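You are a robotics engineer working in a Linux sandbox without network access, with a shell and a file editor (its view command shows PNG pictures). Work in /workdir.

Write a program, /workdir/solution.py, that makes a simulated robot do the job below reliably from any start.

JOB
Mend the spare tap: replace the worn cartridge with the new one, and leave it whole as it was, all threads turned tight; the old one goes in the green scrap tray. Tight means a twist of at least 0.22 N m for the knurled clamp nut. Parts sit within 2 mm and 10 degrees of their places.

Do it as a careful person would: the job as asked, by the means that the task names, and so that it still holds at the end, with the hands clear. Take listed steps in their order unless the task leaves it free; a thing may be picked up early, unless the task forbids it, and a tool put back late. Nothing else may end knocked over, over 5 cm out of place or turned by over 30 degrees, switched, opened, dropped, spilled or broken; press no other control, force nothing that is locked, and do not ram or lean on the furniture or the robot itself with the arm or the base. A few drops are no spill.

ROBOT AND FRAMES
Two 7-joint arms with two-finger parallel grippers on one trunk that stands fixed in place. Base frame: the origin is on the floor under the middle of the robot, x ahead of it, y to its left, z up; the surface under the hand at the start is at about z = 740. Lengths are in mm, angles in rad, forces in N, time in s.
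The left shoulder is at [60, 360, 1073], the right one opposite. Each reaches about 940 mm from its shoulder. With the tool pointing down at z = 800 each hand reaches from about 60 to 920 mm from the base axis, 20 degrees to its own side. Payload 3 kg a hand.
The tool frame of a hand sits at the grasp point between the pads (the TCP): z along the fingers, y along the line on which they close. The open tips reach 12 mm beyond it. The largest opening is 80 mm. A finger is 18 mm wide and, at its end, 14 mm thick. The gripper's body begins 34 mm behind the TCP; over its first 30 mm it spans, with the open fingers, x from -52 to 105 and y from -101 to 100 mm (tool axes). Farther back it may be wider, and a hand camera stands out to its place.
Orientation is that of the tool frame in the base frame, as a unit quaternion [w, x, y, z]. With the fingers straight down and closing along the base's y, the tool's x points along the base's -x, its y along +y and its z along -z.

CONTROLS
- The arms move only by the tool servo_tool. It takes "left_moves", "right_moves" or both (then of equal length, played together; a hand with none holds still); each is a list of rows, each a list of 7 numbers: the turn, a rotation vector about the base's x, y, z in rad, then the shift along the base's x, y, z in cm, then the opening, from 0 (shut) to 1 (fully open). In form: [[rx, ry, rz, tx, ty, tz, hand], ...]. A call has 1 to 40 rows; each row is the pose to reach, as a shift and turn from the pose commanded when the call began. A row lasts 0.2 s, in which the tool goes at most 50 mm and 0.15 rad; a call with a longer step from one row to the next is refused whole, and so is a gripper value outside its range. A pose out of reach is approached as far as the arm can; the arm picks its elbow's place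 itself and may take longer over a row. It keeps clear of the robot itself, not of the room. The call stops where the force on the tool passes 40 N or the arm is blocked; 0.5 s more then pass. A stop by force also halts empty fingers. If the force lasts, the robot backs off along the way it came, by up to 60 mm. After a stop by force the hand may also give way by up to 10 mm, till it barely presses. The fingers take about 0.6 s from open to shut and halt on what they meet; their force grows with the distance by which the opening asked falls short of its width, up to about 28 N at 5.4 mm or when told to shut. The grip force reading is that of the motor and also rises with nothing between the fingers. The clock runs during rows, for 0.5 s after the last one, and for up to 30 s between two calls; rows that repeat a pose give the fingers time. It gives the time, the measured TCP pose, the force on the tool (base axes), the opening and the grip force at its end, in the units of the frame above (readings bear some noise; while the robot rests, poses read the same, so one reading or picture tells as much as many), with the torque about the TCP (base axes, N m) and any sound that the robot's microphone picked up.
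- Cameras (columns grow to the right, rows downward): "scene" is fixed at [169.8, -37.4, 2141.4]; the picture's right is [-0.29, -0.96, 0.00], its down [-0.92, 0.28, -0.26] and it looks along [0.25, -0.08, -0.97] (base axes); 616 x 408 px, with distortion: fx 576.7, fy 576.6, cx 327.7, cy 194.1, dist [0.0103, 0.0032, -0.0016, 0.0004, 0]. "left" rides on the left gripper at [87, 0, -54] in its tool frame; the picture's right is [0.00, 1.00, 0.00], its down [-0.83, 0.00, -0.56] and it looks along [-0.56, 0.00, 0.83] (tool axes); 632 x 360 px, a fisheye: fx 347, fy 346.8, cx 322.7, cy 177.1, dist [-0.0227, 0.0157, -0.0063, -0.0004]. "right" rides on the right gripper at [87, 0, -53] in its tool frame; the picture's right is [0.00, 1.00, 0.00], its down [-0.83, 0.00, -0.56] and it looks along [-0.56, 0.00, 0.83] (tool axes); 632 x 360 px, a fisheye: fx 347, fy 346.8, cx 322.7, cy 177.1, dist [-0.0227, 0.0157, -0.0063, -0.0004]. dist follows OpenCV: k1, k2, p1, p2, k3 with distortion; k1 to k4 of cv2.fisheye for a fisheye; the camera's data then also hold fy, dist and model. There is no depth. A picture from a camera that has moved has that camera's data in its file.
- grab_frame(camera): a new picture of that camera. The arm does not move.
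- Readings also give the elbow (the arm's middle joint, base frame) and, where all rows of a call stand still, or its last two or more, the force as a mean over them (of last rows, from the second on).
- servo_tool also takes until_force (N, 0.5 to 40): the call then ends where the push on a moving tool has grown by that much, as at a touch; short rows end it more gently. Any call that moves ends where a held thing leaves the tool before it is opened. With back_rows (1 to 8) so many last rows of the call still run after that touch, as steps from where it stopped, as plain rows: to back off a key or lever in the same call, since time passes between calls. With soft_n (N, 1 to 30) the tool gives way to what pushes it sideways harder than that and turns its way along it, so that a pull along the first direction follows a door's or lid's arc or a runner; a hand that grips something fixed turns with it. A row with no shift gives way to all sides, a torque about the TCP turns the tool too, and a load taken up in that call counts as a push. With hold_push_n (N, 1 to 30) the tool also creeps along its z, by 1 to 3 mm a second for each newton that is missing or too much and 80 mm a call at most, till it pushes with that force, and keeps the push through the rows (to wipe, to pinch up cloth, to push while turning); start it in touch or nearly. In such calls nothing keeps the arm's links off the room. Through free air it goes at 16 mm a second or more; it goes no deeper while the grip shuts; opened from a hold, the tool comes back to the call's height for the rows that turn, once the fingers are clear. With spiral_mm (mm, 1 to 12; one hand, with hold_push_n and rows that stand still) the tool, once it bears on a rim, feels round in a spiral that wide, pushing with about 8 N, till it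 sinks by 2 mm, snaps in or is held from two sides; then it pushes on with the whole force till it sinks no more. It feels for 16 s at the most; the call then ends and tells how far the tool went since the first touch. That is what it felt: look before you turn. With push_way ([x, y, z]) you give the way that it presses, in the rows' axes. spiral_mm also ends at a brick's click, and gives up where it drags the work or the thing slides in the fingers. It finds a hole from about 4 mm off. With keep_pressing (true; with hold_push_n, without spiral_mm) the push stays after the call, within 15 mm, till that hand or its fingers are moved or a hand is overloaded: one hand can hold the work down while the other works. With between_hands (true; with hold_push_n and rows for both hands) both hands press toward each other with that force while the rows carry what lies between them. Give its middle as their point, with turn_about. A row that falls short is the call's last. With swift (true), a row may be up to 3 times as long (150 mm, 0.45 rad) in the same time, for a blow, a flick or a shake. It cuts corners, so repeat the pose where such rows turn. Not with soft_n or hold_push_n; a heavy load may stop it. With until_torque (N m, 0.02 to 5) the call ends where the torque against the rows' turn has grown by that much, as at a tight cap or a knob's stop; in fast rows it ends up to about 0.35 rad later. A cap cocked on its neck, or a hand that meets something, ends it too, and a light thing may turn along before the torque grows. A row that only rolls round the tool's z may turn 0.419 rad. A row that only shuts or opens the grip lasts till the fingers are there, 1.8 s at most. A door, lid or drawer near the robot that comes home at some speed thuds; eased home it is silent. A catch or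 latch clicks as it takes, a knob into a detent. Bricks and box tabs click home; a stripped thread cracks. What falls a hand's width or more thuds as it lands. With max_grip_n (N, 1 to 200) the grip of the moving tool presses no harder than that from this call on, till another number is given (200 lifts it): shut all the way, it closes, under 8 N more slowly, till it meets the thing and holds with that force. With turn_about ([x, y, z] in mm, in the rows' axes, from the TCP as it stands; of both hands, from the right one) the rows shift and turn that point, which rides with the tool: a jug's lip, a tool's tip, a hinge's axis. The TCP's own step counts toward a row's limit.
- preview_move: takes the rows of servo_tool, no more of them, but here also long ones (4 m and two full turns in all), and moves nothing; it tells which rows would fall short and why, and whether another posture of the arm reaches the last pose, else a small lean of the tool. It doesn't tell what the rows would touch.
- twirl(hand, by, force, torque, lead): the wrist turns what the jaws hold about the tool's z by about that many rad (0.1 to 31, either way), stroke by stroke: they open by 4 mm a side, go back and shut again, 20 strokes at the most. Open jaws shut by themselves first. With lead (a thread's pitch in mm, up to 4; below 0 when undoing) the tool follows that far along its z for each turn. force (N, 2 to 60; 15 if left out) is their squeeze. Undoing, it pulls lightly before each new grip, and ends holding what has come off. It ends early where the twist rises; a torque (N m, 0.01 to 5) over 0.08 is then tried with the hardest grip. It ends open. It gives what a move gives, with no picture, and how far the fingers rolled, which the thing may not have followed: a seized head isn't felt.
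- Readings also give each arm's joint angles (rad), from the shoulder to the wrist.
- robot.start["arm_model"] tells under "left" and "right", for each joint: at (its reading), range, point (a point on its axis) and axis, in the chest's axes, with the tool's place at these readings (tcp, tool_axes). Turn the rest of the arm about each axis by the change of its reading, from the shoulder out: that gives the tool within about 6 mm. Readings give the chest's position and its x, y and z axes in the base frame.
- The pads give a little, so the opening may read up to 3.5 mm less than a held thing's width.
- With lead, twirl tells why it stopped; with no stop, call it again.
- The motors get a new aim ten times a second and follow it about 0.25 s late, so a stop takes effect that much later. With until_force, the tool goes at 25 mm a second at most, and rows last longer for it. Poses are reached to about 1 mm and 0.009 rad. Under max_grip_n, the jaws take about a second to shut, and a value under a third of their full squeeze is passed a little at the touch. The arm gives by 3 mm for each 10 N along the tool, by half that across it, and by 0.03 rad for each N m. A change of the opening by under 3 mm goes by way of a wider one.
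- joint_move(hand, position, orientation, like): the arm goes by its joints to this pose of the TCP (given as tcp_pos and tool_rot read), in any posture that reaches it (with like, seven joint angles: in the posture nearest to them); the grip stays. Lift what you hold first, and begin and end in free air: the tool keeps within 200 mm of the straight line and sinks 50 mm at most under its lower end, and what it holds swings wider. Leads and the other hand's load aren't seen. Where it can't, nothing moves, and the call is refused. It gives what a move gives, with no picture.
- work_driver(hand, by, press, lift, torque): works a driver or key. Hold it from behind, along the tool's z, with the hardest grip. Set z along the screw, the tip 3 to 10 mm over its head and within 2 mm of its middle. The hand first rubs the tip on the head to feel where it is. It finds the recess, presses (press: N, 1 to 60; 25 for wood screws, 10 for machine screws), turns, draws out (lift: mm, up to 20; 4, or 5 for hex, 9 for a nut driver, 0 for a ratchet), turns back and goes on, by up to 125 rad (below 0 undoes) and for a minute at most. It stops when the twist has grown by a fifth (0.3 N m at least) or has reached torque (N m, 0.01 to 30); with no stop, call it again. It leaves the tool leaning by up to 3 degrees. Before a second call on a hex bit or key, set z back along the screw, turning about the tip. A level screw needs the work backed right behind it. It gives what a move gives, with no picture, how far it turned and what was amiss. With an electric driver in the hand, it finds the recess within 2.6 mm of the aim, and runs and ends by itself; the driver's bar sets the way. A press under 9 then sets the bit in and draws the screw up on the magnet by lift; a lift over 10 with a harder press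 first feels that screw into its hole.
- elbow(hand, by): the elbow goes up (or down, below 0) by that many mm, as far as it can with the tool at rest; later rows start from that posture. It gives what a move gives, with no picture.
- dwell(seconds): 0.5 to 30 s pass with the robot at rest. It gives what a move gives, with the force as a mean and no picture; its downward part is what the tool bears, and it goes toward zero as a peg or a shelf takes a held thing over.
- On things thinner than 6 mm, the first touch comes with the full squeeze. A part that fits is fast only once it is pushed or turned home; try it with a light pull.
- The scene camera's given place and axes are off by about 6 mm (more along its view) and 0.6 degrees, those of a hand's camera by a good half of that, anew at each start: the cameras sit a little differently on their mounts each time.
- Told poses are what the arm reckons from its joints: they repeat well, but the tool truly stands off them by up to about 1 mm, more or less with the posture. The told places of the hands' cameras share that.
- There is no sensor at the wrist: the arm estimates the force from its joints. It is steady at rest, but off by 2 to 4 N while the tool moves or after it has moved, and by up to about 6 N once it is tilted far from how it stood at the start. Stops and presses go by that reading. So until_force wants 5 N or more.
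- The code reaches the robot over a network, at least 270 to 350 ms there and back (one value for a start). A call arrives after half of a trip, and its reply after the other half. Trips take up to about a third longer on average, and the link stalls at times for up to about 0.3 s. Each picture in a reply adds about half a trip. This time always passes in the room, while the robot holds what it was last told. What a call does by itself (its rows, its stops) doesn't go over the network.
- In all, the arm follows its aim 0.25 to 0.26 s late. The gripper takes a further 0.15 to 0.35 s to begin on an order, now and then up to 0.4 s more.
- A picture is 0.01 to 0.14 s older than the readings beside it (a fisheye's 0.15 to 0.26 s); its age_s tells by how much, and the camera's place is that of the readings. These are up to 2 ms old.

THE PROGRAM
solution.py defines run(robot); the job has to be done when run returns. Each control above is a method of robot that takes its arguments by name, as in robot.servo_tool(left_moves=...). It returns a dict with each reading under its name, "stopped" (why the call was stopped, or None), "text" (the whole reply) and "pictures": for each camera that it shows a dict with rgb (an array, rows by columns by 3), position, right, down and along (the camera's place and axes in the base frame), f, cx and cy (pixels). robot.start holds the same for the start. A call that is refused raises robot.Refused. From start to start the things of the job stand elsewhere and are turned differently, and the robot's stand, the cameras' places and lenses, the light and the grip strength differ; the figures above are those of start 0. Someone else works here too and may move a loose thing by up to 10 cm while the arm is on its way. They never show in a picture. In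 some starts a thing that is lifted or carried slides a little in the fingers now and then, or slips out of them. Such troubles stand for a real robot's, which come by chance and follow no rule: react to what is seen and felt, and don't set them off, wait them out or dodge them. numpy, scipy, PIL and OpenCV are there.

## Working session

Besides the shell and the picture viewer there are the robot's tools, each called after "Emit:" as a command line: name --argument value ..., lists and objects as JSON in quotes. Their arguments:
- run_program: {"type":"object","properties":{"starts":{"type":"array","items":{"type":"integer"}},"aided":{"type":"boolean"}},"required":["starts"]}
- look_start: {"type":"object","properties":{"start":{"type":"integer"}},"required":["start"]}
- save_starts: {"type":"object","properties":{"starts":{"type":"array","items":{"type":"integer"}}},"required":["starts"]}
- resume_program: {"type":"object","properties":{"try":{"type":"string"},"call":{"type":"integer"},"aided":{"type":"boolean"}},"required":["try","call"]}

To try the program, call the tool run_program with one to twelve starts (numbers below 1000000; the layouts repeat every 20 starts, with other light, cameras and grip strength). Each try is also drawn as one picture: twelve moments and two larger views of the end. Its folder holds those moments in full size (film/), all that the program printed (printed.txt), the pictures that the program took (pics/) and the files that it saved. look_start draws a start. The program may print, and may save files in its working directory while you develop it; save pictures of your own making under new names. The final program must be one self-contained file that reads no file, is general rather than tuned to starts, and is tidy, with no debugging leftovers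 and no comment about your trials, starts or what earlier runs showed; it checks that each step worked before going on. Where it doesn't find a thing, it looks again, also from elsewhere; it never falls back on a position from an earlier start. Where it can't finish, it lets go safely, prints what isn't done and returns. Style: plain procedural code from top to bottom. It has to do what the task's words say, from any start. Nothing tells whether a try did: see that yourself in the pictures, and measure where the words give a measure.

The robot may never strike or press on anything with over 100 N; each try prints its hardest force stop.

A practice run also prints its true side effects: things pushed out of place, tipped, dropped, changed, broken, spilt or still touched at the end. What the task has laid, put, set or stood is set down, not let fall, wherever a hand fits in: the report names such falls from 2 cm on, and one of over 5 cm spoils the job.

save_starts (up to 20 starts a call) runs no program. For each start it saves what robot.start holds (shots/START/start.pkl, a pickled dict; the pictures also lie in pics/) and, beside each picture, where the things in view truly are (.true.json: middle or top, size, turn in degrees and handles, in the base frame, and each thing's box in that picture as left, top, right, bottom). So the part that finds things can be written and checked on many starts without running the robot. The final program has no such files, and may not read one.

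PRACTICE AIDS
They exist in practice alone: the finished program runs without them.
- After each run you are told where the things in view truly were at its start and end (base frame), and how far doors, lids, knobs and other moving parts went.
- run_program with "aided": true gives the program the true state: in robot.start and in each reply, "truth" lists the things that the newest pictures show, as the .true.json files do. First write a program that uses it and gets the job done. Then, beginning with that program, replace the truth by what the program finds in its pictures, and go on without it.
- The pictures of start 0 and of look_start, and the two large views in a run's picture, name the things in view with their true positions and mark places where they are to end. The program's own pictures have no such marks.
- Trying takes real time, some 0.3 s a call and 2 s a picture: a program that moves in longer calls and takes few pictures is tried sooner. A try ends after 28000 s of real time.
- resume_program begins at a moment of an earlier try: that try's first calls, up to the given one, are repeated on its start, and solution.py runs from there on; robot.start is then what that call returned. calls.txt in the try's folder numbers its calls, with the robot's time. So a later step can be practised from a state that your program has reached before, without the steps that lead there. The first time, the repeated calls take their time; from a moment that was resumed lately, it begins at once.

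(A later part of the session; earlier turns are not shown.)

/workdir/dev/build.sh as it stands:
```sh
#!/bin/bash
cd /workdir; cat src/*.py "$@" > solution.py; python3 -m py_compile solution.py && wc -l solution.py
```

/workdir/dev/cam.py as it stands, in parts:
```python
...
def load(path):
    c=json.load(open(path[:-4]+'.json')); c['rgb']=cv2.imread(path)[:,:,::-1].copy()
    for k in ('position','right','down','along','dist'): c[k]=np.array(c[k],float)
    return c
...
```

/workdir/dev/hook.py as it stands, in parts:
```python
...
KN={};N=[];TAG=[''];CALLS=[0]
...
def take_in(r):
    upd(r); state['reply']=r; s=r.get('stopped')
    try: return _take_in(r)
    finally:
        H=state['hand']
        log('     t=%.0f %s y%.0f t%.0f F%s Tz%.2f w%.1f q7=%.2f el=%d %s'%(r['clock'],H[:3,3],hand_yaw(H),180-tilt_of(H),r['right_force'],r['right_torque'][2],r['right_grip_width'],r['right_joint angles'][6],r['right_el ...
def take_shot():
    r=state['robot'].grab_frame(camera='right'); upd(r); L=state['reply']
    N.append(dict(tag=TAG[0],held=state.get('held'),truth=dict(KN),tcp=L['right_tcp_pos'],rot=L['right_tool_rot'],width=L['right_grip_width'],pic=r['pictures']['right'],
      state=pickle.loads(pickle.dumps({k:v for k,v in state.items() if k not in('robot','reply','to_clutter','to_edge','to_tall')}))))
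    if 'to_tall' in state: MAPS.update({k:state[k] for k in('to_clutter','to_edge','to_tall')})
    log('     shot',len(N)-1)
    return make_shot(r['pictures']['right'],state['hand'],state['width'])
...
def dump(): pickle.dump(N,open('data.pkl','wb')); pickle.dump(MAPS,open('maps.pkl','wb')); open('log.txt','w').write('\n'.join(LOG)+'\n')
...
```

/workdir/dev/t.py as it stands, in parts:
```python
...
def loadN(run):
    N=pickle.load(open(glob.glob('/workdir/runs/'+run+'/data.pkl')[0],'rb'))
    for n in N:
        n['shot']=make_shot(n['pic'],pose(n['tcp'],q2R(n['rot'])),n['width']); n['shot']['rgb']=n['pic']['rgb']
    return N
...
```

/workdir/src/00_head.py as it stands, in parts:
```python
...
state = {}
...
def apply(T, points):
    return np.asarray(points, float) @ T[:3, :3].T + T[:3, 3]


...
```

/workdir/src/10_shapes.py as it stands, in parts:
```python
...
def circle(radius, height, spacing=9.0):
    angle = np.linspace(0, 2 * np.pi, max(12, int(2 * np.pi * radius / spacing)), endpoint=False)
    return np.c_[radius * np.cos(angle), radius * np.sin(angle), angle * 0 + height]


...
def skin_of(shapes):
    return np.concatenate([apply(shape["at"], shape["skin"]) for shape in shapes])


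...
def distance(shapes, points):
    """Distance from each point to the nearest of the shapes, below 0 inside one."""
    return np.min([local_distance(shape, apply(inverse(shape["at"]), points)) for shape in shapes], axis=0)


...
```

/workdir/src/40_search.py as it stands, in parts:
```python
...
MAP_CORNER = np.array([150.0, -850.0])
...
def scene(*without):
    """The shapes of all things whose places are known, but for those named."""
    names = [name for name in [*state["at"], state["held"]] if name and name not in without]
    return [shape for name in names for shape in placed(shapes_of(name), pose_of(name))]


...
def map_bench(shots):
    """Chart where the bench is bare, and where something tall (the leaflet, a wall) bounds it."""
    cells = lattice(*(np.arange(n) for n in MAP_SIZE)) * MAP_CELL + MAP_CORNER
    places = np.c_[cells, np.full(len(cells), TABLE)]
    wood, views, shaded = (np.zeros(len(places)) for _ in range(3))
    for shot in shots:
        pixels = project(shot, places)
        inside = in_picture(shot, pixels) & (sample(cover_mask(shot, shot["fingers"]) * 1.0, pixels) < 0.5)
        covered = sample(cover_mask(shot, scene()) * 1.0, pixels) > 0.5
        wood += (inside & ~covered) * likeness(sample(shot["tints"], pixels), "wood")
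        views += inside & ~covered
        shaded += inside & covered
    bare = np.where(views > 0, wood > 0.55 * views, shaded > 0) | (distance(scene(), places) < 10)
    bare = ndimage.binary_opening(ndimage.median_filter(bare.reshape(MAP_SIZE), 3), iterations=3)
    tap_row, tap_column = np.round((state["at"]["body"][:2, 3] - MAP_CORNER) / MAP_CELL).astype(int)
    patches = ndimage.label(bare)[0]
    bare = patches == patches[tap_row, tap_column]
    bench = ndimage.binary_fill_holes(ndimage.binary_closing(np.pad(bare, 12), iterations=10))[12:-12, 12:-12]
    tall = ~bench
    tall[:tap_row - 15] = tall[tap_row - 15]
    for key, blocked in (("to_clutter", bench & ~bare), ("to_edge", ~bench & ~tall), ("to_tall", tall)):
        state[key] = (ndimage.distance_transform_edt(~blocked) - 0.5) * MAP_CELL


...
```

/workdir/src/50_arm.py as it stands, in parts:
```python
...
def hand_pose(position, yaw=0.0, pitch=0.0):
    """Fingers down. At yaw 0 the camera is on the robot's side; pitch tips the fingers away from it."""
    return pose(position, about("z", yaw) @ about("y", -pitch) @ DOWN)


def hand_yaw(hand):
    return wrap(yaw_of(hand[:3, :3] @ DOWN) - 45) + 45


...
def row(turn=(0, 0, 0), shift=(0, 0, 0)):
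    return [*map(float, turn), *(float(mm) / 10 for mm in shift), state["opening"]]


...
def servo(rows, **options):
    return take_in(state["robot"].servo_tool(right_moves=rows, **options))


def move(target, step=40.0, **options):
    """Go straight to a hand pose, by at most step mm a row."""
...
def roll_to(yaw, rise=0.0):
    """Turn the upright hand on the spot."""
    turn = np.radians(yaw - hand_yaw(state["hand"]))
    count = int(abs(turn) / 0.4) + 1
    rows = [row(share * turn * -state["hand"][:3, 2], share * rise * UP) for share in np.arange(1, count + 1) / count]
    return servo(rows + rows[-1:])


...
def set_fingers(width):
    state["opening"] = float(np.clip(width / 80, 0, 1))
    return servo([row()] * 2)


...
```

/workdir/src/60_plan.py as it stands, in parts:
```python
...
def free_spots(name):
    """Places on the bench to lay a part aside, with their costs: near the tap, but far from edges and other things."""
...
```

```bash
cd /workdir; grep -v "^     t=.*[0-9] *$\|shot" runs/014_start22/log.txt | cut -c1-210; cat runs/014_start22/printed.txt | head -30
```

```text
   search body standing q=0.44 c=[ 556.7 -271.2  807.7] yaw -0.0 tilt 0.0  TRUE body(c=[560.0, -275.0, 808.0] yaw -90 tilt 0) 
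   search body standing q=0.55 c=[ 556.8 -272.6  807.7] yaw 0.1 tilt 0.0  TRUE body(c=[560.0, -275.0, 808.0] yaw -90 tilt 0) 
   search tray standing q=0.43 c=[514.8 -72.8 754. ] yaw 0.1 tilt 0.0  TRUE tray(c=[515.0, -72.0, 754.0] yaw -90 tilt 0) 
   search new standing q=0.54 c=[634.8 -74.8 779. ] yaw 63.9 tilt 0.0  TRUE new(c=[635.0, -75.0, 779.0] yaw -35 tilt 0) 
# pick lever
   plan_grasp lever cost 2.7 hand [ 559.8 -236.9  903.7] y0 lean 3 fall 0.0 0.0s
   confirm body True q=0.44 c=[ 560.6 -274.8  807.7] yaw 0.2 tilt 0.0  TRUE body(c=[560.0, -275.0, 808.0] yaw -90 tilt 0) 
   check_grasp lever True q=0.64 c=[ 526.7 -237.   937. ] yaw 0.1 tilt 3.2 | grasp [ 0.1  0.  13.4] yaw 0.1 tilt 179.9 was [ 0.2 -0.  13.8] yaw 0.2 tilt 180.0 TRUE lever(c=[527.0, -237.0, 938.0] yaw -90 tilt 3)
# set_down lever
   plan_rest lever cost 32.3 hand [690.4  30.8 753.8] y110 lean 0 fall 0.0 0.6s
   check_grasp lever True q=0.38 c=[702.8  -0.5 787.7] yaw 111.2 tilt 1.0 | grasp [ 0.2 -0.  13.4] yaw 0.1 tilt 179.1 was [ 0.2 -0.  13.8] yaw 0.2 tilt 180.0 TRUE lever(c=[702.0, -1.0, 789.0] yaw 20 tilt 0) 
     t=54 [691.1  31.2 752.8] y110 t0 F[0.0, 0.6, 1.3] Tz0.03 w25.2 q7=-1.15 el=-241 STOP stopped in row 7: TOUCH 
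   confirm lever True q=0.66 c=[703.   -1.6 752. ] yaw 110.2 tilt 0.0  TRUE lever(c=[702.0, -1.0, 752.0] yaw 20 tilt 0) 
# pick dome
   plan_grasp dome cost 0.3 hand [ 560.5 -236.9  876.2] y30 lean 0 fall 0.0 0.3s
   confirm body True q=0.52 c=[ 560.3 -274.9  807.7] yaw 0.2 tilt 0.0  TRUE body(c=[560.0, -275.0, 808.0] yaw -90 tilt 0) 
   check_grasp dome True q=0.52 c=[ 559.6 -236.2  944.4] yaw -0.1 tilt 0.6 | grasp [ 0.5 -0.  29.1] yaw -30.0 tilt 179.4 was [-0.  0. 29.] yaw 32.5 tilt 180.0 TRUE dome(c=[560.0, -236.0, 945.0] yaw -90 tilt 0) 
# set_down dome
   plan_rest dome cost 31.4 hand [ 500.5 -416.9  769. ] y30 lean 0 fall 0.0 1.4s
   check_grasp dome True q=0.61 c=[ 499.4 -417.6  796.6] yaw 0.1 tilt 0.8 | grasp [ 1.   0.  28.2] yaw -30.0 tilt 179.3 was [-0.  0. 29.] yaw 32.5 tilt 180.0 TRUE dome(c=[500.0, -417.0, 796.0] yaw -90 tilt 0) 
     t=85 [ 500.7 -417.   768.6] y30 t0 F[-0.5, -0.1, -1.4] Tz-0.09 w57.3 q7=-0.62 el=-390 STOP stopped in row 7: TOUCH 
   confirm dome True q=0.64 c=[ 499.9 -417.8  761.5] yaw -0.1 tilt 0.0  TRUE dome(c=[500.0, -417.0, 761.0] yaw -90 tilt 0) 
# pick nut
   plan_grasp nut cost 0.3 hand [ 560.5 -236.9  876.7] y30 lean 0 fall 0.0 0.5s
   confirm body True q=0.53 c=[ 560.1 -275.3  807.7] yaw 0.1 tilt 0.0  TRUE body(c=[560.0, -275.0, 808.0] yaw -90 tilt 0) 
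# unscrew 
   check_grasp nut True q=0.42 c=[ 561.4 -237.8  936.2] yaw -160.1 tilt 1.0 | grasp [ 0.4 -0.  26.3] yaw 55.1 tilt 179.2 was [ 0.4 -0.  26.5] yaw -67.7 tilt 180.0 TRUE nut(c=[561.0, -237.0, 937.0] yaw 29 tilt 0
# set_down nut
   plan_rest nut cost 27.7 hand [760.8  23.3 766.2] y30 lean 0 fall 0.0 1.8s
   check_grasp nut True q=0.62 c=[760.7  22.2 788. ] yaw 85.0 tilt 0.4 | grasp [ 0.3  0.  26.3] yaw 55.1 tilt 179.6 was [ 0.4 -0.  26.5] yaw -67.7 tilt 180.0 TRUE nut(c=[761.0, 23.0, 789.0] yaw -86 tilt 0) 
     t=179 [761.3  23.6 765.8] y30 t0 F[-0.4, 0.5, 1.9] Tz0.00 w49.4 q7=0.03 el=-209 STOP stopped in row 7: TOUCH 
   confirm nut True q=0.66 c=[761.   23.1 752.7] yaw 85.1 tilt 0.0  TRUE nut(c=[761.0, 24.0, 753.0] yaw -86 tilt 0) 
# pick ring
   plan_grasp ring cost 0.3 hand [ 560.5 -236.9  876.7] y30 lean 0 fall 0.0 0.5s
   confirm body True q=0.54 c=[ 560.1 -275.2  807.7] yaw 0.2 tilt 0.0  TRUE body(c=[560.0, -275.0, 808.0] yaw -90 tilt 0) 
   check_grasp ring True q=0.60 c=[ 560.  -236.7  926. ] yaw 0.3 tilt 1.4 | grasp [ 0.1 -0.  14.8] yaw -30.0 tilt 178.5 was [ 0.1  0.  14.1] yaw 32.5 tilt 180.0 TRUE ring(c=[560.0, -237.0, 927.0] yaw -90 tilt 0
# set_down ring
   plan_rest ring cost 29.9 hand [ 640.5 -476.8  753.6] y70 lean 0 fall 0.0 10.9s
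   check_grasp ring True q=0.67 c=[ 640.7 -476.9  778.8] yaw 40.3 tilt 0.8 | grasp [ 0.3  0.  14.4] yaw -30.0 tilt 179.1 was [ 0.1  0.  14.1] yaw 32.5 tilt 180.0 TRUE ring(c=[641.0, -477.0, 780.0] yaw -50 tilt 
     t=221 [ 640.9 -476.5  753.8] y70 t0 F[-0.1, 1.0, 0.2] Tz-0.07 w33.2 q7=-1.35 el=-425 STOP stopped in row 6: TOUCH 
   confirm ring True q=0.71 c=[ 641.2 -477.   744. ] yaw 40.0 tilt 0.0  TRUE ring(c=[641.0, -477.0, 744.0] yaw -50 tilt 0) 
# pick old
   plan_grasp old cost 2.3 hand [ 560.5 -236.9  896.7] y0 lean 0 fall 0.0 0.1s
   confirm body True q=0.59 c=[ 560.3 -275.   807.7] yaw 0.2 tilt 0.0  TRUE body(c=[560.0, -275.0, 808.0] yaw -90 tilt 0) 
   check_grasp old True q=0.50 c=[ 560.2 -237.5  928.7] yaw 0.1 tilt 0.4 | grasp [ 1.  -0.  68.4] yaw 0.0 tilt 179.6 was [-0.1 -0.  68.2] yaw 0.2 tilt 180.0 TRUE old(c=[561.0, -237.0, 929.0] yaw -90 tilt 0) 
# set_down old
   plan_rest old cost 0.3 hand [514.7 -72.9 812.2] y30 lean 0 fall 0.0 0.1s
   check_grasp old True q=0.42 c=[512.5 -74.2 819.7] yaw 30.0 tilt 0.9 | grasp [ 1.6  0.  65.9] yaw 0.0 tilt 179.0 was [-0.1 -0.  68.2] yaw 0.2 tilt 180.0 TRUE old(c=[514.0, -73.0, 818.0] yaw -60 tilt 1) 
   confirm tray True q=0.39 c=[515.  -73.6 754. ] yaw 0.1 tilt 0.0  TRUE tray(c=[515.0, -72.0, 754.0] yaw -90 tilt 0) 
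     t=249 [514.3 -72.4 812. ] y30 t0 F[1.1, 0.6, 0.6] Tz0.02 w9.4 q7=0.21 el=-282 STOP stopped in row 7: TOUCH 
   confirm old True q=0.49 c=[513.4 -73.2 783. ] yaw 28.7 tilt 0.0  TRUE old(c=[514.0, -73.0, 783.0] yaw -60 tilt 0) 
# pick new
   plan_grasp new cost 1.9 hand [634.8 -74.8 808. ] y64 lean 0 fall 0.0 0.1s
   confirm new True q=0.59 c=[634.9 -75.7 779. ] yaw 55.9 tilt 0.0  TRUE new(c=[635.0, -75.0, 779.0] yaw -35 tilt 0) 
   check_grasp new True q=0.60 c=[634.9 -76.  813.9] yaw 55.9 tilt 0.3 | grasp [-0.1 -0.  67.8] yaw -0.0 tilt 179.7 was [ 0.  -0.  67.4] yaw -16.6 tilt 180.0 TRUE new(c=[635.0, -75.0, 814.0] yaw -34 tilt 0) 
# put_on new
   check_grasp new True q=0.59 c=[ 560.6 -236.8  927.9] yaw 0.1 tilt 0.4 | grasp [-0.4  0.  67.4] yaw 0.0 tilt 179.6 was [ 0.  -0.  67.4] yaw -16.6 tilt 180.0 TRUE new(c=[561.0, -236.0, 928.0] yaw -90 tilt 0) 
   confirm body True q=0.58 c=[ 560.2 -274.9  807.7] yaw 0.1 tilt 0.0  TRUE body(c=[560.0, -275.0, 808.0] yaw -90 tilt 0) 
     t=278 [ 560.4 -237.   896.5] y0 t0 F[-0.6, -0.6, -0.3] Tz-0.02 w9.4 q7=0.28 el=-337 STOP stopped in row 20: TOUCH 
   check_seat new None q=0.57 c=[ 560.5 -236.9  866.9] yaw 0.1 tilt 0.0  TRUE new(c=[560.0, -237.0, 868.0] yaw -90 tilt 0) 
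# pick ring
   plan_grasp ring cost 2.3 hand [ 641.2 -477.   753.5] y70 lean 0 fall 0.0 0.6s
   confirm ring True q=0.67 c=[ 641.1 -477.3  744. ] yaw 40.0 tilt 0.0  TRUE ring(c=[641.0, -477.0, 744.0] yaw -50 tilt 0) 
   check_grasp ring True q=0.61 c=[ 640.9 -475.8  778.3] yaw 39.7 tilt 1.3 | grasp [-1.2 -0.  14.9] yaw -30.0 tilt 178.7 was [ 0.3  0.  13.8] yaw 36.3 tilt 180.0 TRUE ring(c=[641.0, -476.0, 780.0] yaw -50 tilt 
# put_on ring
   check_grasp ring True q=0.61 c=[ 561.7 -236.   925.3] yaw 0.4 tilt 1.5 | grasp [-1.2 -0.  14.9] yaw -30.0 tilt 178.6 was [ 0.3  0.  13.8] yaw 36.3 tilt 180.0 TRUE ring(c=[561.0, -237.0, 927.0] yaw -90 tilt 0
   confirm body True q=0.58 c=[ 560.2 -275.   807.7] yaw 0.1 tilt 0.0  TRUE body(c=[560.0, -275.0, 808.0] yaw -90 tilt 0) 
     t=310 [ 560.4 -236.6  876.5] y30 t0 F[-0.7, -0.6, 0.9] Tz0.16 w33.2 q7=-0.21 el=-339 STOP stopped in row 12: TOUCH 
   check_seat ring None q=0.67 c=[ 560.5 -236.9  866.9] yaw 0.1 tilt 0.0  TRUE ring(c=[561.0, -236.0, 867.0] yaw -90 tilt 0) 
# pick nut
   plan_grasp nut cost 0.7 hand [761.   23.1 766.7] y25 lean 0 fall 0.0 0.6s
   confirm nut True q=0.66 c=[760.8  23.3 752.7] yaw 85.1 tilt 0.0  TRUE nut(c=[761.0, 24.0, 753.0] yaw -86 tilt 0) 
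   check_grasp nut True q=0.59 c=[761.   23.  786.7] yaw 85.1 tilt 0.5 | grasp [-0.2 -0.  27.5] yaw 60.0 tilt 179.7 was [-0.1  0.  27.1] yaw -49.8 tilt 180.0 TRUE nut(c=[761.0, 23.0, 787.0] yaw -86 tilt 0) 
# put_on nut
   check_grasp nut True q=0.49 c=[ 560.4 -237.3  935.1] yaw 90.3 tilt 1.0 | grasp [ 0.2  0.  27. ] yaw 60.0 tilt 178.8 was [-0.1  0.  27.1] yaw -49.8 tilt 180.0 TRUE nut(c=[561.0, -236.0, 935.0] yaw -81 tilt 1)
   confirm body True q=0.61 c=[ 560.4 -275.   807.7] yaw 0.2 tilt 0.0  TRUE body(c=[560.0, -275.0, 808.0] yaw -90 tilt 0) 
     t=341 [ 559.8 -237.   881.5] y30 t0 F[-0.2, 1.1, -2.5] Tz0.03 w49.4 q7=-0.23 el=-336 STOP stopped in row 7: TOUCH 
   check_seat nut None q=0.65 c=[ 560.5 -236.9  866.6] yaw 0.1 tilt 0.0  TRUE nut(c=[560.0, -237.0, 868.0] yaw -83 tilt 0) 
# tighten 
     t=433 [ 558.9 -236.   877.3] y-29 t0 F[1.5, 1.1, -0.8] Tz-0.01 w74.8 q7=0.74 el=-322 STOP the twist at the wrist rose to the torque asked for 
   check_seat nut None q=0.66 c=[ 560.5 -236.9  861.9] yaw 0.1 tilt 0.0  TRUE nut(c=[560.0, -237.0, 863.0] yaw -115 tilt 0) 
# pick dome
   plan_grasp dome cost 0.3 hand [ 499.9 -417.8  769.5] y30 lean 0 fall 0.0 0.3s
   confirm dome True q=0.65 c=[ 500.  -417.6  761.5] yaw -0.2 tilt 0.0  TRUE dome(c=[500.0, -417.0, 761.0] yaw -90 tilt 0) 
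   check_grasp dome True q=0.52 c=[ 499.7 -417.5  796.1] yaw -0.5 tilt 0.9 | grasp [ 0.  -0.  29.7] yaw -30.0 tilt 179.2 was [ 0.2  0.  29.8] yaw 32.0 tilt 180.0 TRUE dome(c=[500.0, -417.0, 796.0] yaw -90 tilt 
# put_on dome
   check_grasp dome True q=0.38 c=[ 562.1 -235.7  942.3] yaw 0.4 tilt 1.2 | grasp [-0.5 -0.  30.9] yaw -30.0 tilt 178.7 was [ 0.2  0.  29.8] yaw 32.0 tilt 180.0 TRUE dome(c=[561.0, -236.0, 944.0] yaw -89 tilt 0
   confirm body True q=0.56 c=[ 560.  -275.2  807.7] yaw -0.0 tilt 0.0  TRUE body(c=[560.0, -275.0, 808.0] yaw -90 tilt 0) 
     t=464 [ 560.  -236.8  876.7] y30 t0 F[-1.2, 0.0, -0.2] Tz0.03 w57.3 q7=-0.29 el=-324 STOP stopped in row 19: TOUCH 
   check_seat dome None q=0.45 c=[ 560.5 -236.9  867.5] yaw 0.1 tilt 0.0  TRUE dome(c=[560.0, -237.0, 869.0] yaw -89 tilt 0) 
# pick lever
   plan_grasp lever cost 5.0 hand [691.4  29.9 753.4] y110 lean 0 fall 0.0 0.1s
   confirm lever True q=0.67 c=[703.2  -1.4 752. ] yaw 110.2 tilt 0.0  TRUE lever(c=[702.0, -1.0, 752.0] yaw 20 tilt 0) 
   check_grasp lever True q=0.59 c=[703.   -1.  786.4] yaw 109.4 tilt 0.6 | grasp [-0.7 -0.  14.1] yaw 16.7 tilt 179.4 was [-0.1  0.  13.2] yaw 1.7 tilt 180.0 TRUE lever(c=[703.0, -1.0, 787.0] yaw 19 tilt 0) 
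# put_on lever
   check_grasp lever True q=0.59 c=[ 527.4 -236.5  932.2] yaw -0.4 tilt 0.6 | grasp [-0.4 -0.  14. ] yaw 0.3 tilt 179.5 was [-0.1  0.  13.2] yaw 1.7 tilt 180.0 TRUE lever(c=[527.0, -236.0, 933.0] yaw -91 tilt 0
   confirm body True q=0.50 c=[ 559.9 -274.9  807.7] yaw -0.3 tilt 0.0  TRUE body(c=[560.0, -275.0, 808.0] yaw -90 tilt 0) 
     t=494 [ 560.1 -236.7  903.9] y-0 t0 F[-0.3, 0.8, 1.4] Tz0.09 w25.2 q7=0.25 el=-327 STOP stopped in row 13: TOUCH 
   check_seat lever None q=0.58 c=[ 526.4 -236.9  901.4] yaw 0.1 tilt 3.0  TRUE lever(c=[527.0, -236.0, 902.0] yaw -90 tilt 3) 
```

View /workdir/runs/014_start22/film.png

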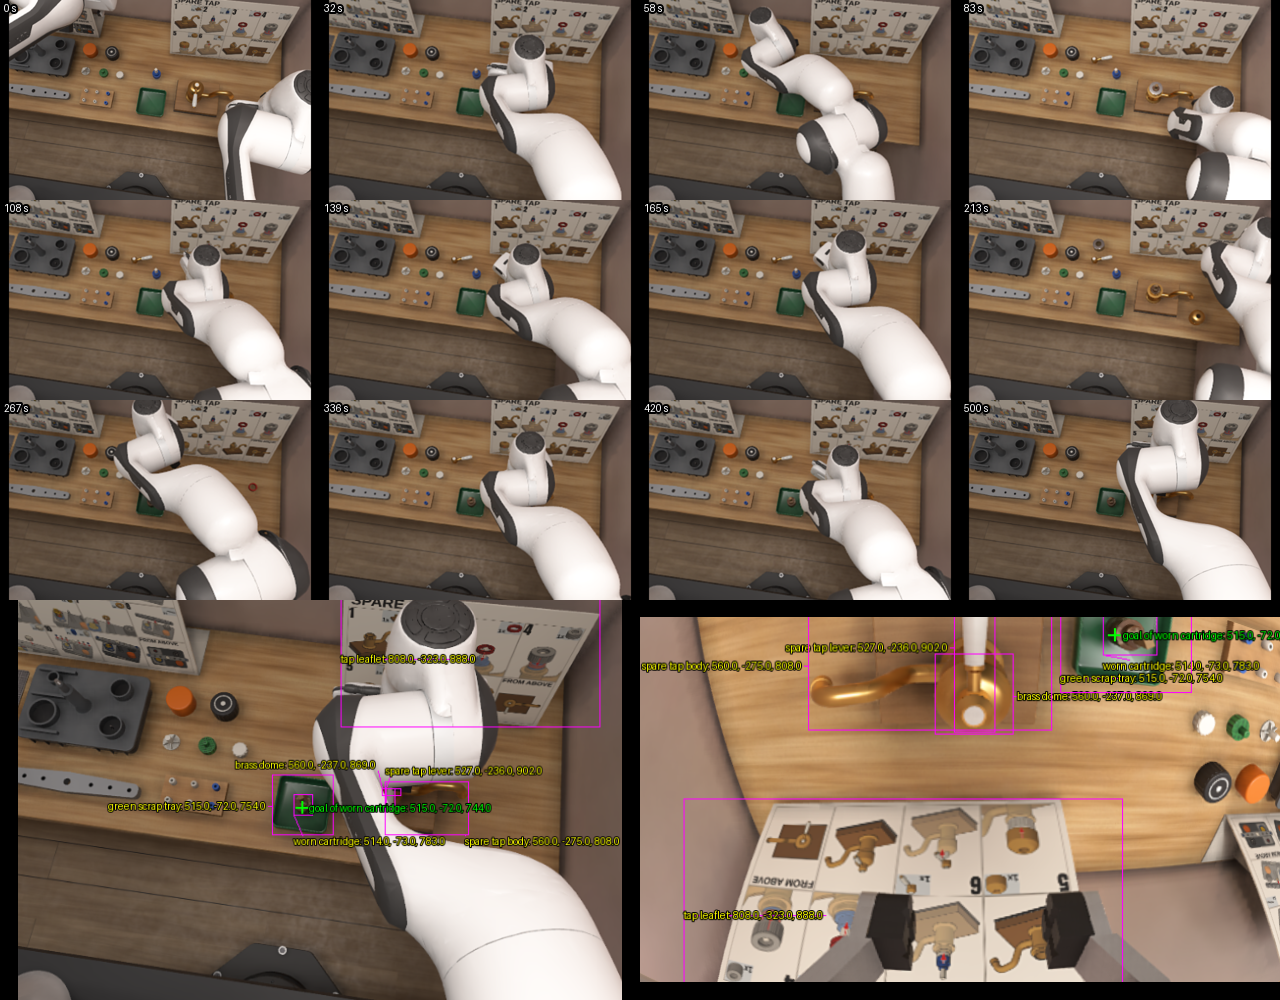

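```bash
cd /workdir; sed -n '/# unscrew/,/check_grasp/p;/# tighten/,/check_seat/p' runs/014_start22/log.txt | cut -c1-150 | awk 'NR<7 || (NR>22 && NR<38) || NR>54'; cat >> dev/t.py <<'E'
def restore(run,i,N=None):
    N=N or loadN(run); state.update(pickle.load(open('/workdir/runs/'+run+'/maps.pkl','rb'))); state.update(pickle.loads(pickle.dumps(N[i]['state']))); return N
def mapim():
    im=np.dstack([(state['to_tall']<0)*255,(state['to_edge']>0)*120,(state['to_clutter']<0)*255]).astype(np.uint8)
    for p in skin_of(scene()): im[tuple(np.round((p[:2]-MAP_CORNER)/4).astype(int))]=255
    return cv2.resize(im[::-1,::-1],None,fx=2,fy=2,interpolation=cv2.INTER_NEAREST)
E
cat > dev/t6.py <<'E'
exec(open('/workdir/dev/t.py').read())
N=restore('014_start22',8)
im=mapim()
sp=free_spots('lever')
for c,p in sp:
    q=(p[:2]-MAP_CORNER)/4; cv2.circle(im,(int(2*(319-q[1])),int(2*(249-q[0]))),3,(0,int(np.clip(255-(c-12)*10,0,255)),0) if c<30 else (0,0,0),-1)
cv2.imwrite('/workdir/dev/a.png',np.hstack([im,cv2.resize(N[0]['pic']['rgb'][::-1,::-1,::-1],(878,500))]))
print(sorted((round(c),tuple(np.round(p[:2]-state['at']['body'][:2,3]))) for c,p in sp)[:8])
E
python3 dev/t6.py
```

```text
# unscrew 
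     t=104 [ 560.  -236.7  877. ] y145 t1 F[-0.3, -0.4, 1.4] Tz-0.18 w49.8 q7=-2.10 el=-375  
     t=105 [ 559.8 -236.7  877. ] y145 t1 F[-0.1, 0.1, 0.7] Tz-0.17 w63.8 q7=-2.10 el=-374  
     t=108 [ 560.3 -236.5  877. ] y-55 t0 F[1.2, -0.3, 0.0] Tz-0.04 w63.8 q7=1.22 el=-332  
     t=110 [ 560.4 -237.6  876.9] y-55 t0 F[1.0, 0.2, -0.2] Tz-0.07 w63.8 q7=1.22 el=-332  
     t=112 [ 560.5 -237.3  877.1] y-55 t0 F[2.9, 0.3, -0.4] Tz0.06 w50.0 q7=1.23 el=-330  
     t=150 [ 559.2 -236.2  880.6] y146 t0 F[0.5, -0.9, 1.2] Tz-0.03 w63.6 q7=-2.12 el=-370  
     t=153 [ 560.7 -237.7  880.3] y-56 t0 F[0.1, -0.8, 0.7] Tz-0.08 w63.6 q7=1.24 el=-331  
     t=154 [ 560.5 -236.9  880.1] y-55 t0 F[-0.1, -1.3, 0.8] Tz0.03 w63.6 q7=1.23 el=-331  
     t=156 [ 560.3 -237.1  880. ] y-55 t0 F[0.4, -1.1, 0.8] Tz0.00 w49.6 q7=1.23 el=-331  
     t=159 [ 560.4 -237.   881. ] y145 t0 F[1.0, 0.2, -0.9] Tz0.00 w49.4 q7=-2.11 el=-369  
     t=161 [ 561.9 -237.6  887.8] y145 t0 F[1.1, 0.3, -2.7] Tz-0.09 w49.4 q7=-2.13 el=-367  
     t=165 [ 561.  -237.5  949.5] y145 t0 F[1.0, 0.1, -2.4] Tz-0.08 w49.4 q7=-2.23 el=-352  
     shot 15
   check_grasp nut True q=0.42 c=[ 561.4 -237.8  936.2] yaw -160.1 tilt 1.0 | grasp [ 0.4 -0.  26.3] yaw 55.1 tilt 179.2 was [ 0.4 -0.  26.5] yaw -67.
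# tighten 
     t=349 [ 560.6 -236.7  932.6] y145 t0 F[1.0, 0.0, -1.0] Tz-0.05 w63.2 q7=-2.25 el=-343  
     t=350 [ 560.4 -236.8  926.6] y145 t0 F[1.0, -0.6, 0.2] Tz0.06 w63.2 q7=-2.25 el=-343  
     t=353 [ 560.6 -237.   880.7] y145 t0 F[-0.4, -1.2, -1.2] Tz-0.06 w63.2 q7=-2.21 el=-345  
     t=356 [ 560.6 -237.   880.8] y145 t0 F[-0.6, -1.3, -1.4] Tz-0.05 w49.8 q7=-2.21 el=-345  
     t=358 [ 560.  -236.7  880.1] y-55 t0 F[0.0, 1.2, 3.1] Tz0.05 w49.8 q7=1.16 el=-315  
     t=399 [ 560.5 -236.5  877.5] y145 t0 F[0.9, -0.6, -0.6] Tz-0.05 w62.8 q7=-2.19 el=-348  
     t=401 [ 560.4 -236.6  877.4] y145 t0 F[0.8, -0.4, -0.5] Tz-0.07 w49.8 q7=-2.19 el=-348  
     t=404 [ 560.3 -237.   877. ] y-55 t0 F[0.6, -0.5, 0.7] Tz0.02 w49.8 q7=1.18 el=-316  
     t=406 [ 560.3 -237.1  877. ] y-55 t0 F[0.1, -0.9, 0.0] Tz0.00 w62.8 q7=1.17 el=-317  
     t=408 [ 561.2 -236.8  876.4] y145 t1 F[-0.2, -0.9, -0.8] Tz-0.07 w62.8 q7=-2.20 el=-350  
     t=410 [ 559.9 -236.6  876.3] y145 t0 F[0.0, -1.0, -0.4] Tz-0.11 w62.8 q7=-2.17 el=-350  
     t=420 [ 559.4 -235.5  877.4] y-27 t0 F[0.4, 0.4, -0.3] Tz0.00 w64.5 q7=0.72 el=-322  
     t=433 [ 558.9 -236.   877.3] y-29 t0 F[1.5, 1.1, -0.8] Tz-0.01 w74.8 q7=0.74 el=-322 STOP the twist at the wrist rose to the torque asked for 
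     t=435 [ 558.6 -236.2  927.7] y-29 t0 F[1.5, 0.9, -0.7] Tz-0.04 w74.8 q7=0.74 el=-331  
     shot 38
   check_seat nut None q=0.66 c=[ 560.5 -236.9  861.9] yaw 0.1 tilt 0.0  TRUE nut(c=[560.0, -237.0, 863.0] yaw -115 tilt 0) 
[(27, (np.float64(140.0), np.float64(240.0))), (34, (np.float64(120.0), np.float64(220.0))), (38, (np.float64(140.0), np.float64(220.0))), (39, (np.float64(160.0), np.float64(240.0))), (40, (np.float64(-60.0), np.float64(-220.0))), (41, (np.float64(120.0), np.float64(240.0))), (43, (np.float64(200.0), np.float64(260.0))), (44, (np.float64(-60.0), np.float64(-200.0)))]
```

View /workdir/dev/a.png

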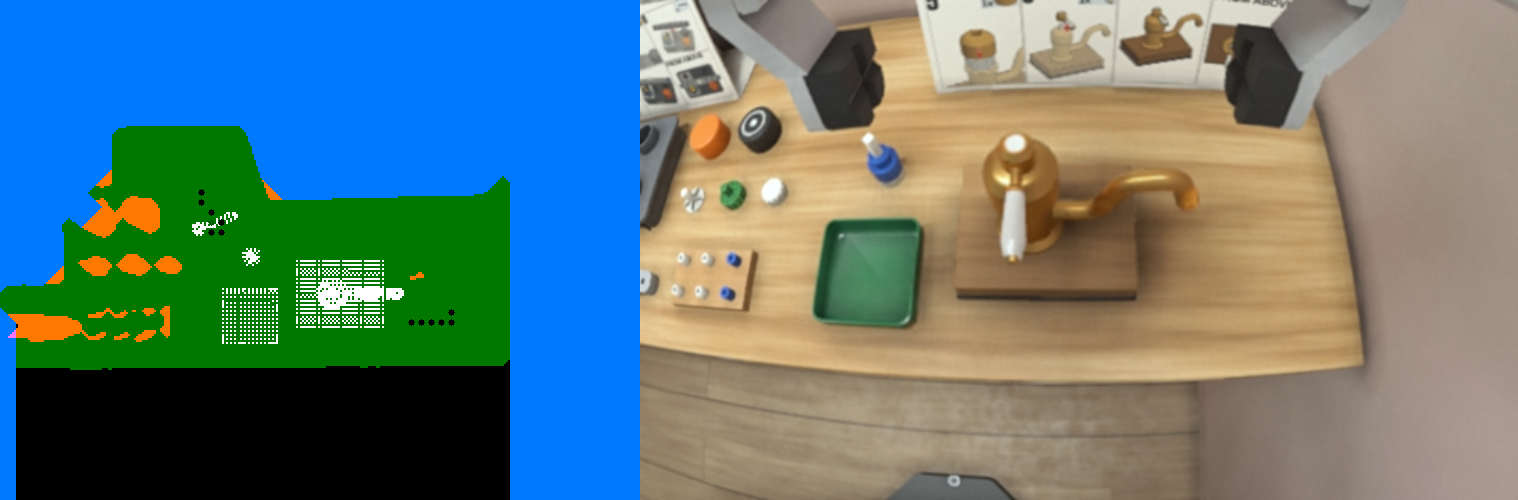

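```bash
cd /workdir; python3 - <<'E'
def rep(a,b):
    global s
    assert a in s, a
    s=s.replace(a,b)
p='src/40_search.py'; s=open(p).read()
rep('''    bare = np.where(views > 0, wood > 0.55 * views, shaded > 0) | (distance(scene(), places) < 10)
''','''    beside_tap = np.linalg.norm(cells - apply(state["at"]["body"], (0, -140, 0))[:2], axis=1) < 90
    bare = np.where(views > 0, wood > 0.55 * views, shaded > 0) | (distance(scene(), places) < 10) | beside_tap
''')
s=s.replace('beside_tap','under_spout')
open(p,'w').write(s)
E
cat > dev/c3.py <<'E'
def begin(robot):
    state.update(robot=robot,mount=np.eye(4),at={},last_seen={},held=None,stack=[],opening=min(1.0,robot.start['right_grip_width']/80)); take_in(robot.start)
def reading(n):
    return np.mean([state['robot'].dwell(seconds=0.5)['right_torque'][2] for _ in range(n)])
def run(robot):
    begin(robot)
    try:
        take_shot(); c=np.array(KN['nut']['centre'],float); c[2]=877
        set_fingers(64); move(hand_pose([*c[:2],930],20)); move(hand_pose(c,20),10)
        z=reading(16); set_fingers(0); out=['zero %.2f shut %.2f'%(z,reading(8)-z)]; y0=KN['nut']['yaw']
        for i in range(12):
            servo([row((0,0,np.radians(1 if i<4 else 3)))]*2)
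            t=reading(8)-z; take_shot(); out.append('%.1f:%d:%.2f'%(hand_yaw(state['hand'])-20,KN['nut']['yaw']-y0,t))
        print(' '.join(out))
    finally: dump()
E
dev/build.sh dev/hook.py dev/c3.py; grep -n "twirl" runs/014_start22/calls.txt; awk '$2>88 && $2<102' runs/014_start22/calls.txt
```

```text
1457 solution.py
194:194 419.5 s twirl
195:195 433.3 s twirl
42 88.6 s servo_tool
43 89.0 s grab_frame
44 91.4 s servo_tool
45 93.5 s servo_tool
46 93.9 s grab_frame
47 96.1 s servo_tool
48 98.9 s servo_tool
49 101.0 s servo_tool
```

Emit:
resume_program --try "014_start22" --call 46 --aided true

```text
start 22: the program ran to its end; ended at 289 s after 149 calls; force stops 0; side effects: tp nut is still touched; picture: runs/015_start22/film.png
truly, at the start (base frame, mm): new cartridge middle [635.0, -75.0, 779.0], turned -35.0 degrees; spare tap lever middle [526.0, -237.0, 902.0], turned -90.0 degrees; brass dome middle [560.0, -237.0, 869.0], turned -90.0 degrees; green scrap tray top [515.0, -72.0, 744.0], turned -90.0 degrees; spare tap body middle [560.0, -275.0, 808.0], turned -90.0 degrees; salt cap middle [705.0, 128.0, 756.0], turned -90.0 degrees; salt strainer middle [615.0, 148.0, 756.0], turned -90.0 degrees; knurled hub nut middle [615.0, 78.0, 749.0], turned -90.0 degrees; pump cover middle [705.0, 223.0, 757.0], turned -90.0 degrees; blue jet middle [525.0, 108.0, 757.0], turned -90.0 degrees; white jet middle [525.0, 153.0, 757.0], turned -90.0 degrees; white jet middle [525.0, 198.0, 757.0], turned -90.0 degrees; pump impeller middle [615.0, 228.0, 754.0], turned -90.0 degrees; blue jet middle [485.0, 108.0, 757.0], turned -90.0 degrees; white jet middle [485.0, 153.0, 757.0], turned -90.0 degrees; jet holder middle [505.0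, 153.0, 747.0], turned -90.0 degrees
truly, at the end (base frame, mm): new cartridge middle [635.0, -75.0, 779.0], turned -35.0 degrees; spare tap lever middle [702.0, -1.0, 752.0], turned 20.0 degrees; knurled clamp nut middle [560.0, -237.0, 863.0], turned -65.0 degrees; brass dome middle [500.0, -417.0, 761.0], turned -90.0 degrees; worn cartridge middle [560.0, -237.0, 868.0], turned -90.0 degrees; green scrap tray top [515.0, -72.0, 744.0], turned -90.0 degrees; spare tap body middle [560.0, -275.0, 808.0], turned -90.0 degrees; green scrap tray middle [515.0, -72.0, 754.0], turned -90.0 degrees; tap leaflet middle [808.0, -323.0, 888.0], turned -89.0 degrees; knurled hub nut middle [615.0, 78.0, 749.0], turned -90.0 degrees; blue jet middle [525.0, 108.0, 757.0], turned -90.0 degrees; blue jet middle [485.0, 108.0, 757.0], turned -90.0 degrees; white jet middle [525.0, 153.0, 757.0], turned -90.0 degrees; salt strainer middle [615.0, 148.0, 756.0], turned -90.0 degrees; salt cap middle [705.0, 128.0, 756.0], turned -90.0 degrees; white jet middle [485.0, 153.0, 757.0], turned -90.0 degrees
zero 0.03 shut 0.00 0.8:-2:-0.04 2.0:-1:-0.10 3.0:0:-0.10 3.8:1:-0.06 6.8:4:-0.06 9.9:7:-0.13 12.9:10:-0.08 15.7:12:-0.03 18.9:16:-0.07 22.1:19:-0.02 24.9:22:-0.06 28.1:25:-0.03
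```

Emit:
resume_program --try "014_start22" --call 197 --aided true

```text
start 22: the program ran to its end; ended at 633 s after 149 calls; force stops 0; side effects: tp nut is still touched; picture: runs/016_start22/film.png
truly, at the start (base frame, mm): new cartridge middle [635.0, -75.0, 779.0], turned -35.0 degrees; spare tap lever middle [526.0, -237.0, 902.0], turned -90.0 degrees; brass dome middle [560.0, -237.0, 869.0], turned -90.0 degrees; green scrap tray top [515.0, -72.0, 744.0], turned -90.0 degrees; spare tap body middle [560.0, -275.0, 808.0], turned -90.0 degrees; salt cap middle [705.0, 128.0, 756.0], turned -90.0 degrees; salt strainer middle [615.0, 148.0, 756.0], turned -90.0 degrees; knurled hub nut middle [615.0, 78.0, 749.0], turned -90.0 degrees; pump cover middle [705.0, 223.0, 757.0], turned -90.0 degrees; blue jet middle [525.0, 108.0, 757.0], turned -90.0 degrees; white jet middle [525.0, 153.0, 757.0], turned -90.0 degrees; white jet middle [525.0, 198.0, 757.0], turned -90.0 degrees; pump impeller middle [615.0, 228.0, 754.0], turned -90.0 degrees; blue jet middle [485.0, 108.0, 757.0], turned -90.0 degrees; white jet middle [485.0, 153.0, 757.0], turned -90.0 degrees; jet holder middle [505.0, 153.0, 747.0], turned -90.0 degrees
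truly, at the end (base frame, mm): new cartridge middle [560.0, -236.0, 868.0], turned -90.0 degrees; spare tap lever middle [702.0, -1.0, 752.0], turned 20.0 degrees; knurled clamp nut middle [560.0, -237.0, 863.0], turned -90.0 degrees; brass dome middle [500.0, -417.0, 761.0], turned -90.0 degrees; worn cartridge middle [514.0, -73.0, 783.0], turned -60.0 degrees; green scrap tray top [515.0, -72.0, 744.0], turned -90.0 degrees; spare tap body middle [560.0, -275.0, 808.0], turned -90.0 degrees; green scrap tray middle [515.0, -72.0, 754.0], turned -90.0 degrees; tap leaflet middle [808.0, -323.0, 888.0], turned -89.0 degrees; knurled hub nut middle [615.0, 78.0, 749.0], turned -90.0 degrees; blue jet middle [525.0, 108.0, 757.0], turned -90.0 degrees; blue jet middle [485.0, 108.0, 757.0], turned -90.0 degrees; white jet middle [525.0, 153.0, 757.0], turned -90.0 degrees; salt strainer middle [615.0, 148.0, 756.0], turned -90.0 degrees; salt cap middle [705.0, 128.0, 756.0], turned -90.0 degrees; white jet middle [485.0, 153.0, 757.0], turned -90.0 degrees
zero -0.05 shut -0.04 0.3:0:0.15 1.6:0:0.07 2.3:1:0.05 3.8:1:-0.03 6.3:4:0.06 9.8:7:-0.02 12.5:10:-0.01 15.7:13:0.04 18.8:16:0.01 21.8:19:0.03 25.0:22:-0.01 28.0:25:0.06
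```

```bash
cd /workdir; cat > dev/c3.py <<'E'
def begin(robot):
    state.update(robot=robot,mount=np.eye(4),at={},last_seen={},held=None,stack=[],opening=min(1.0,robot.start['right_grip_width']/80)); take_in(robot.start)
def run(robot):
    begin(robot)
    try:
        take_shot(); c=np.array(KN['nut']['centre'],float); c[2]=877
        set_fingers(64)
        if state['hand'][2,3]>890: move(hand_pose([*c[:2],930],145))
        move(hand_pose(c,145),10); out=['start %d'%KN['nut']['yaw']]
        for n in (6,6,10,14,18,22,26,200,200):
            state['opening']=0; servo([row()]*2,max_grip_n=n); ts=[]
            for k in range(6):
                servo([row((0,0,-np.radians(3.75*(i+1)))) for i in range(4)]); ts.append(state['reply']['right_torque'][2])
            gf=state['reply']['right_grasp_force']
            set_fingers(64); take_shot(); y=KN['nut']['yaw']; ts2=[]
            for k in range(4):
                servo([row((0,0,-np.radians(3.75*(i+1)))) for i in range(4)]); ts2.append(state['reply']['right_torque'][2])
            out.append('N%d(%.0f): yaw %d T %.2f free %.2f'%(n,gf,y,np.mean(ts[2:]),np.mean(ts2)))
            roll_to(145); move(hand_pose(c,145))
        print(' | '.join(out))
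    finally: dump()
E
dev/build.sh dev/hook.py dev/c3.py
```

```text
1463 solution.py
```

Emit:
resume_program --try "014_start22" --call 193 --aided true

```text
start 22: the program ran to its end; ended at 643 s after 138 calls; force stops 0; side effects: none; picture: runs/017_start22/film.png
truly, at the start (base frame, mm): new cartridge middle [635.0, -75.0, 779.0], turned -35.0 degrees; spare tap lever middle [526.0, -237.0, 902.0], turned -90.0 degrees; brass dome middle [560.0, -237.0, 869.0], turned -90.0 degrees; green scrap tray top [515.0, -72.0, 744.0], turned -90.0 degrees; spare tap body middle [560.0, -275.0, 808.0], turned -90.0 degrees; salt cap middle [705.0, 128.0, 756.0], turned -90.0 degrees; salt strainer middle [615.0, 148.0, 756.0], turned -90.0 degrees; knurled hub nut middle [615.0, 78.0, 749.0], turned -90.0 degrees; pump cover middle [705.0, 223.0, 757.0], turned -90.0 degrees; blue jet middle [525.0, 108.0, 757.0], turned -90.0 degrees; white jet middle [525.0, 153.0, 757.0], turned -90.0 degrees; white jet middle [525.0, 198.0, 757.0], turned -90.0 degrees; pump impeller middle [615.0, 228.0, 754.0], turned -90.0 degrees; blue jet middle [485.0, 108.0, 757.0], turned -90.0 degrees; white jet middle [485.0, 153.0, 757.0], turned -90.0 degrees; jet holder middle [505.0, 153.0, 747.0], turned -90.0 degrees
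truly, at the end (base frame, mm): new cartridge middle [560.0, -237.0, 868.0], turned -91.0 degrees; spare tap lever middle [702.0, -1.0, 752.0], turned 20.0 degrees; knurled clamp nut middle [560.0, -237.0, 863.0], turned -122.0 degrees; brass dome middle [500.0, -417.0, 761.0], turned -90.0 degrees; worn cartridge middle [514.0, -73.0, 783.0], turned -60.0 degrees; green scrap tray top [515.0, -72.0, 744.0], turned -90.0 degrees; spare tap body middle [560.0, -275.0, 808.0], turned -90.0 degrees; green scrap tray middle [515.0, -72.0, 754.0], turned -90.0 degrees; tap leaflet middle [808.0, -323.0, 888.0], turned -89.0 degrees; knurled hub nut middle [615.0, 78.0, 749.0], turned -90.0 degrees; blue jet middle [525.0, 108.0, 757.0], turned -90.0 degrees; blue jet middle [485.0, 108.0, 757.0], turned -90.0 degrees; white jet middle [525.0, 153.0, 757.0], turned -90.0 degrees; salt strainer middle [615.0, 148.0, 756.0], turned -90.0 degrees; salt cap middle [705.0, 128.0, 756.0], turned -90.0 degrees; white jet middle [485.0, 153.0, 757.0], turned -90.0 degrees
start -4 | N6(4): yaw -94 T -0.05 free -0.02 | N6(6): yaw -107 T 0.00 free -0.07 | N10(11): yaw -110 T 0.04 free -0.02 | N14(15): yaw -111 T 0.01 free -0.02 | N18(18): yaw -113 T 0.08 free -0.06 | N22(23): yaw -114 T 0.18 free -0.02 | N26(25): yaw -115 T 0.14 free -0.02 | N200(39): yaw -121 T 0.41 free -0.06 | N200(40): yaw -122 T 0.47 free -0.09
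```

Emit:
resume_program --try "014_start22" --call 46 --aided true

```text
start 22: the program ran to its end; ended at 329 s after 139 calls; force stops 0; side effects: none; picture: runs/018_start22/film.png
truly, at the start (base frame, mm): new cartridge middle [635.0, -75.0, 779.0], turned -35.0 degrees; spare tap lever middle [526.0, -237.0, 902.0], turned -90.0 degrees; brass dome middle [560.0, -237.0, 869.0], turned -90.0 degrees; green scrap tray top [515.0, -72.0, 744.0], turned -90.0 degrees; spare tap body middle [560.0, -275.0, 808.0], turned -90.0 degrees; salt cap middle [705.0, 128.0, 756.0], turned -90.0 degrees; salt strainer middle [615.0, 148.0, 756.0], turned -90.0 degrees; knurled hub nut middle [615.0, 78.0, 749.0], turned -90.0 degrees; pump cover middle [705.0, 223.0, 757.0], turned -90.0 degrees; blue jet middle [525.0, 108.0, 757.0], turned -90.0 degrees; white jet middle [525.0, 153.0, 757.0], turned -90.0 degrees; white jet middle [525.0, 198.0, 757.0], turned -90.0 degrees; pump impeller middle [615.0, 228.0, 754.0], turned -90.0 degrees; blue jet middle [485.0, 108.0, 757.0], turned -90.0 degrees; white jet middle [485.0, 153.0, 757.0], turned -90.0 degrees; jet holder middle [505.0, 153.0, 747.0], turned -90.0 degrees
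truly, at the end (base frame, mm): new cartridge middle [635.0, -75.0, 779.0], turned -35.0 degrees; spare tap lever middle [702.0, -1.0, 752.0], turned 20.0 degrees; knurled clamp nut middle [560.0, -237.0, 863.0], turned -103.0 degrees; brass dome middle [500.0, -417.0, 761.0], turned -90.0 degrees; worn cartridge middle [560.0, -237.0, 868.0], turned -90.0 degrees; green scrap tray top [515.0, -72.0, 744.0], turned -90.0 degrees; spare tap body middle [560.0, -275.0, 808.0], turned -90.0 degrees; green scrap tray middle [515.0, -72.0, 754.0], turned -90.0 degrees; tap leaflet middle [808.0, -323.0, 888.0], turned -89.0 degrees; knurled hub nut middle [615.0, 78.0, 749.0], turned -90.0 degrees; blue jet middle [525.0, 108.0, 757.0], turned -90.0 degrees; blue jet middle [485.0, 108.0, 757.0], turned -90.0 degrees; white jet middle [525.0, 153.0, 757.0], turned -90.0 degrees; salt strainer middle [615.0, 148.0, 756.0], turned -90.0 degrees; salt cap middle [705.0, 128.0, 756.0], turned -90.0 degrees; white jet middle [485.0, 153.0, 757.0], turned -90.0 degrees
start -90 | N6(8): yaw -92 T 0.06 free -0.03 | N6(6): yaw -93 T 0.03 free 0.01 | N10(13): yaw -94 T 0.05 free -0.02 | N14(15): yaw -95 T 0.08 free -0.01 | N18(18): yaw -96 T 0.09 free 0.03 | N22(21): yaw -97 T 0.15 free 0.03 | N26(24): yaw -98 T 0.27 free -0.04 | N200(40): yaw -102 T 0.40 free 0.00 | N200(41): yaw -103 T 0.40 free -0.01
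```

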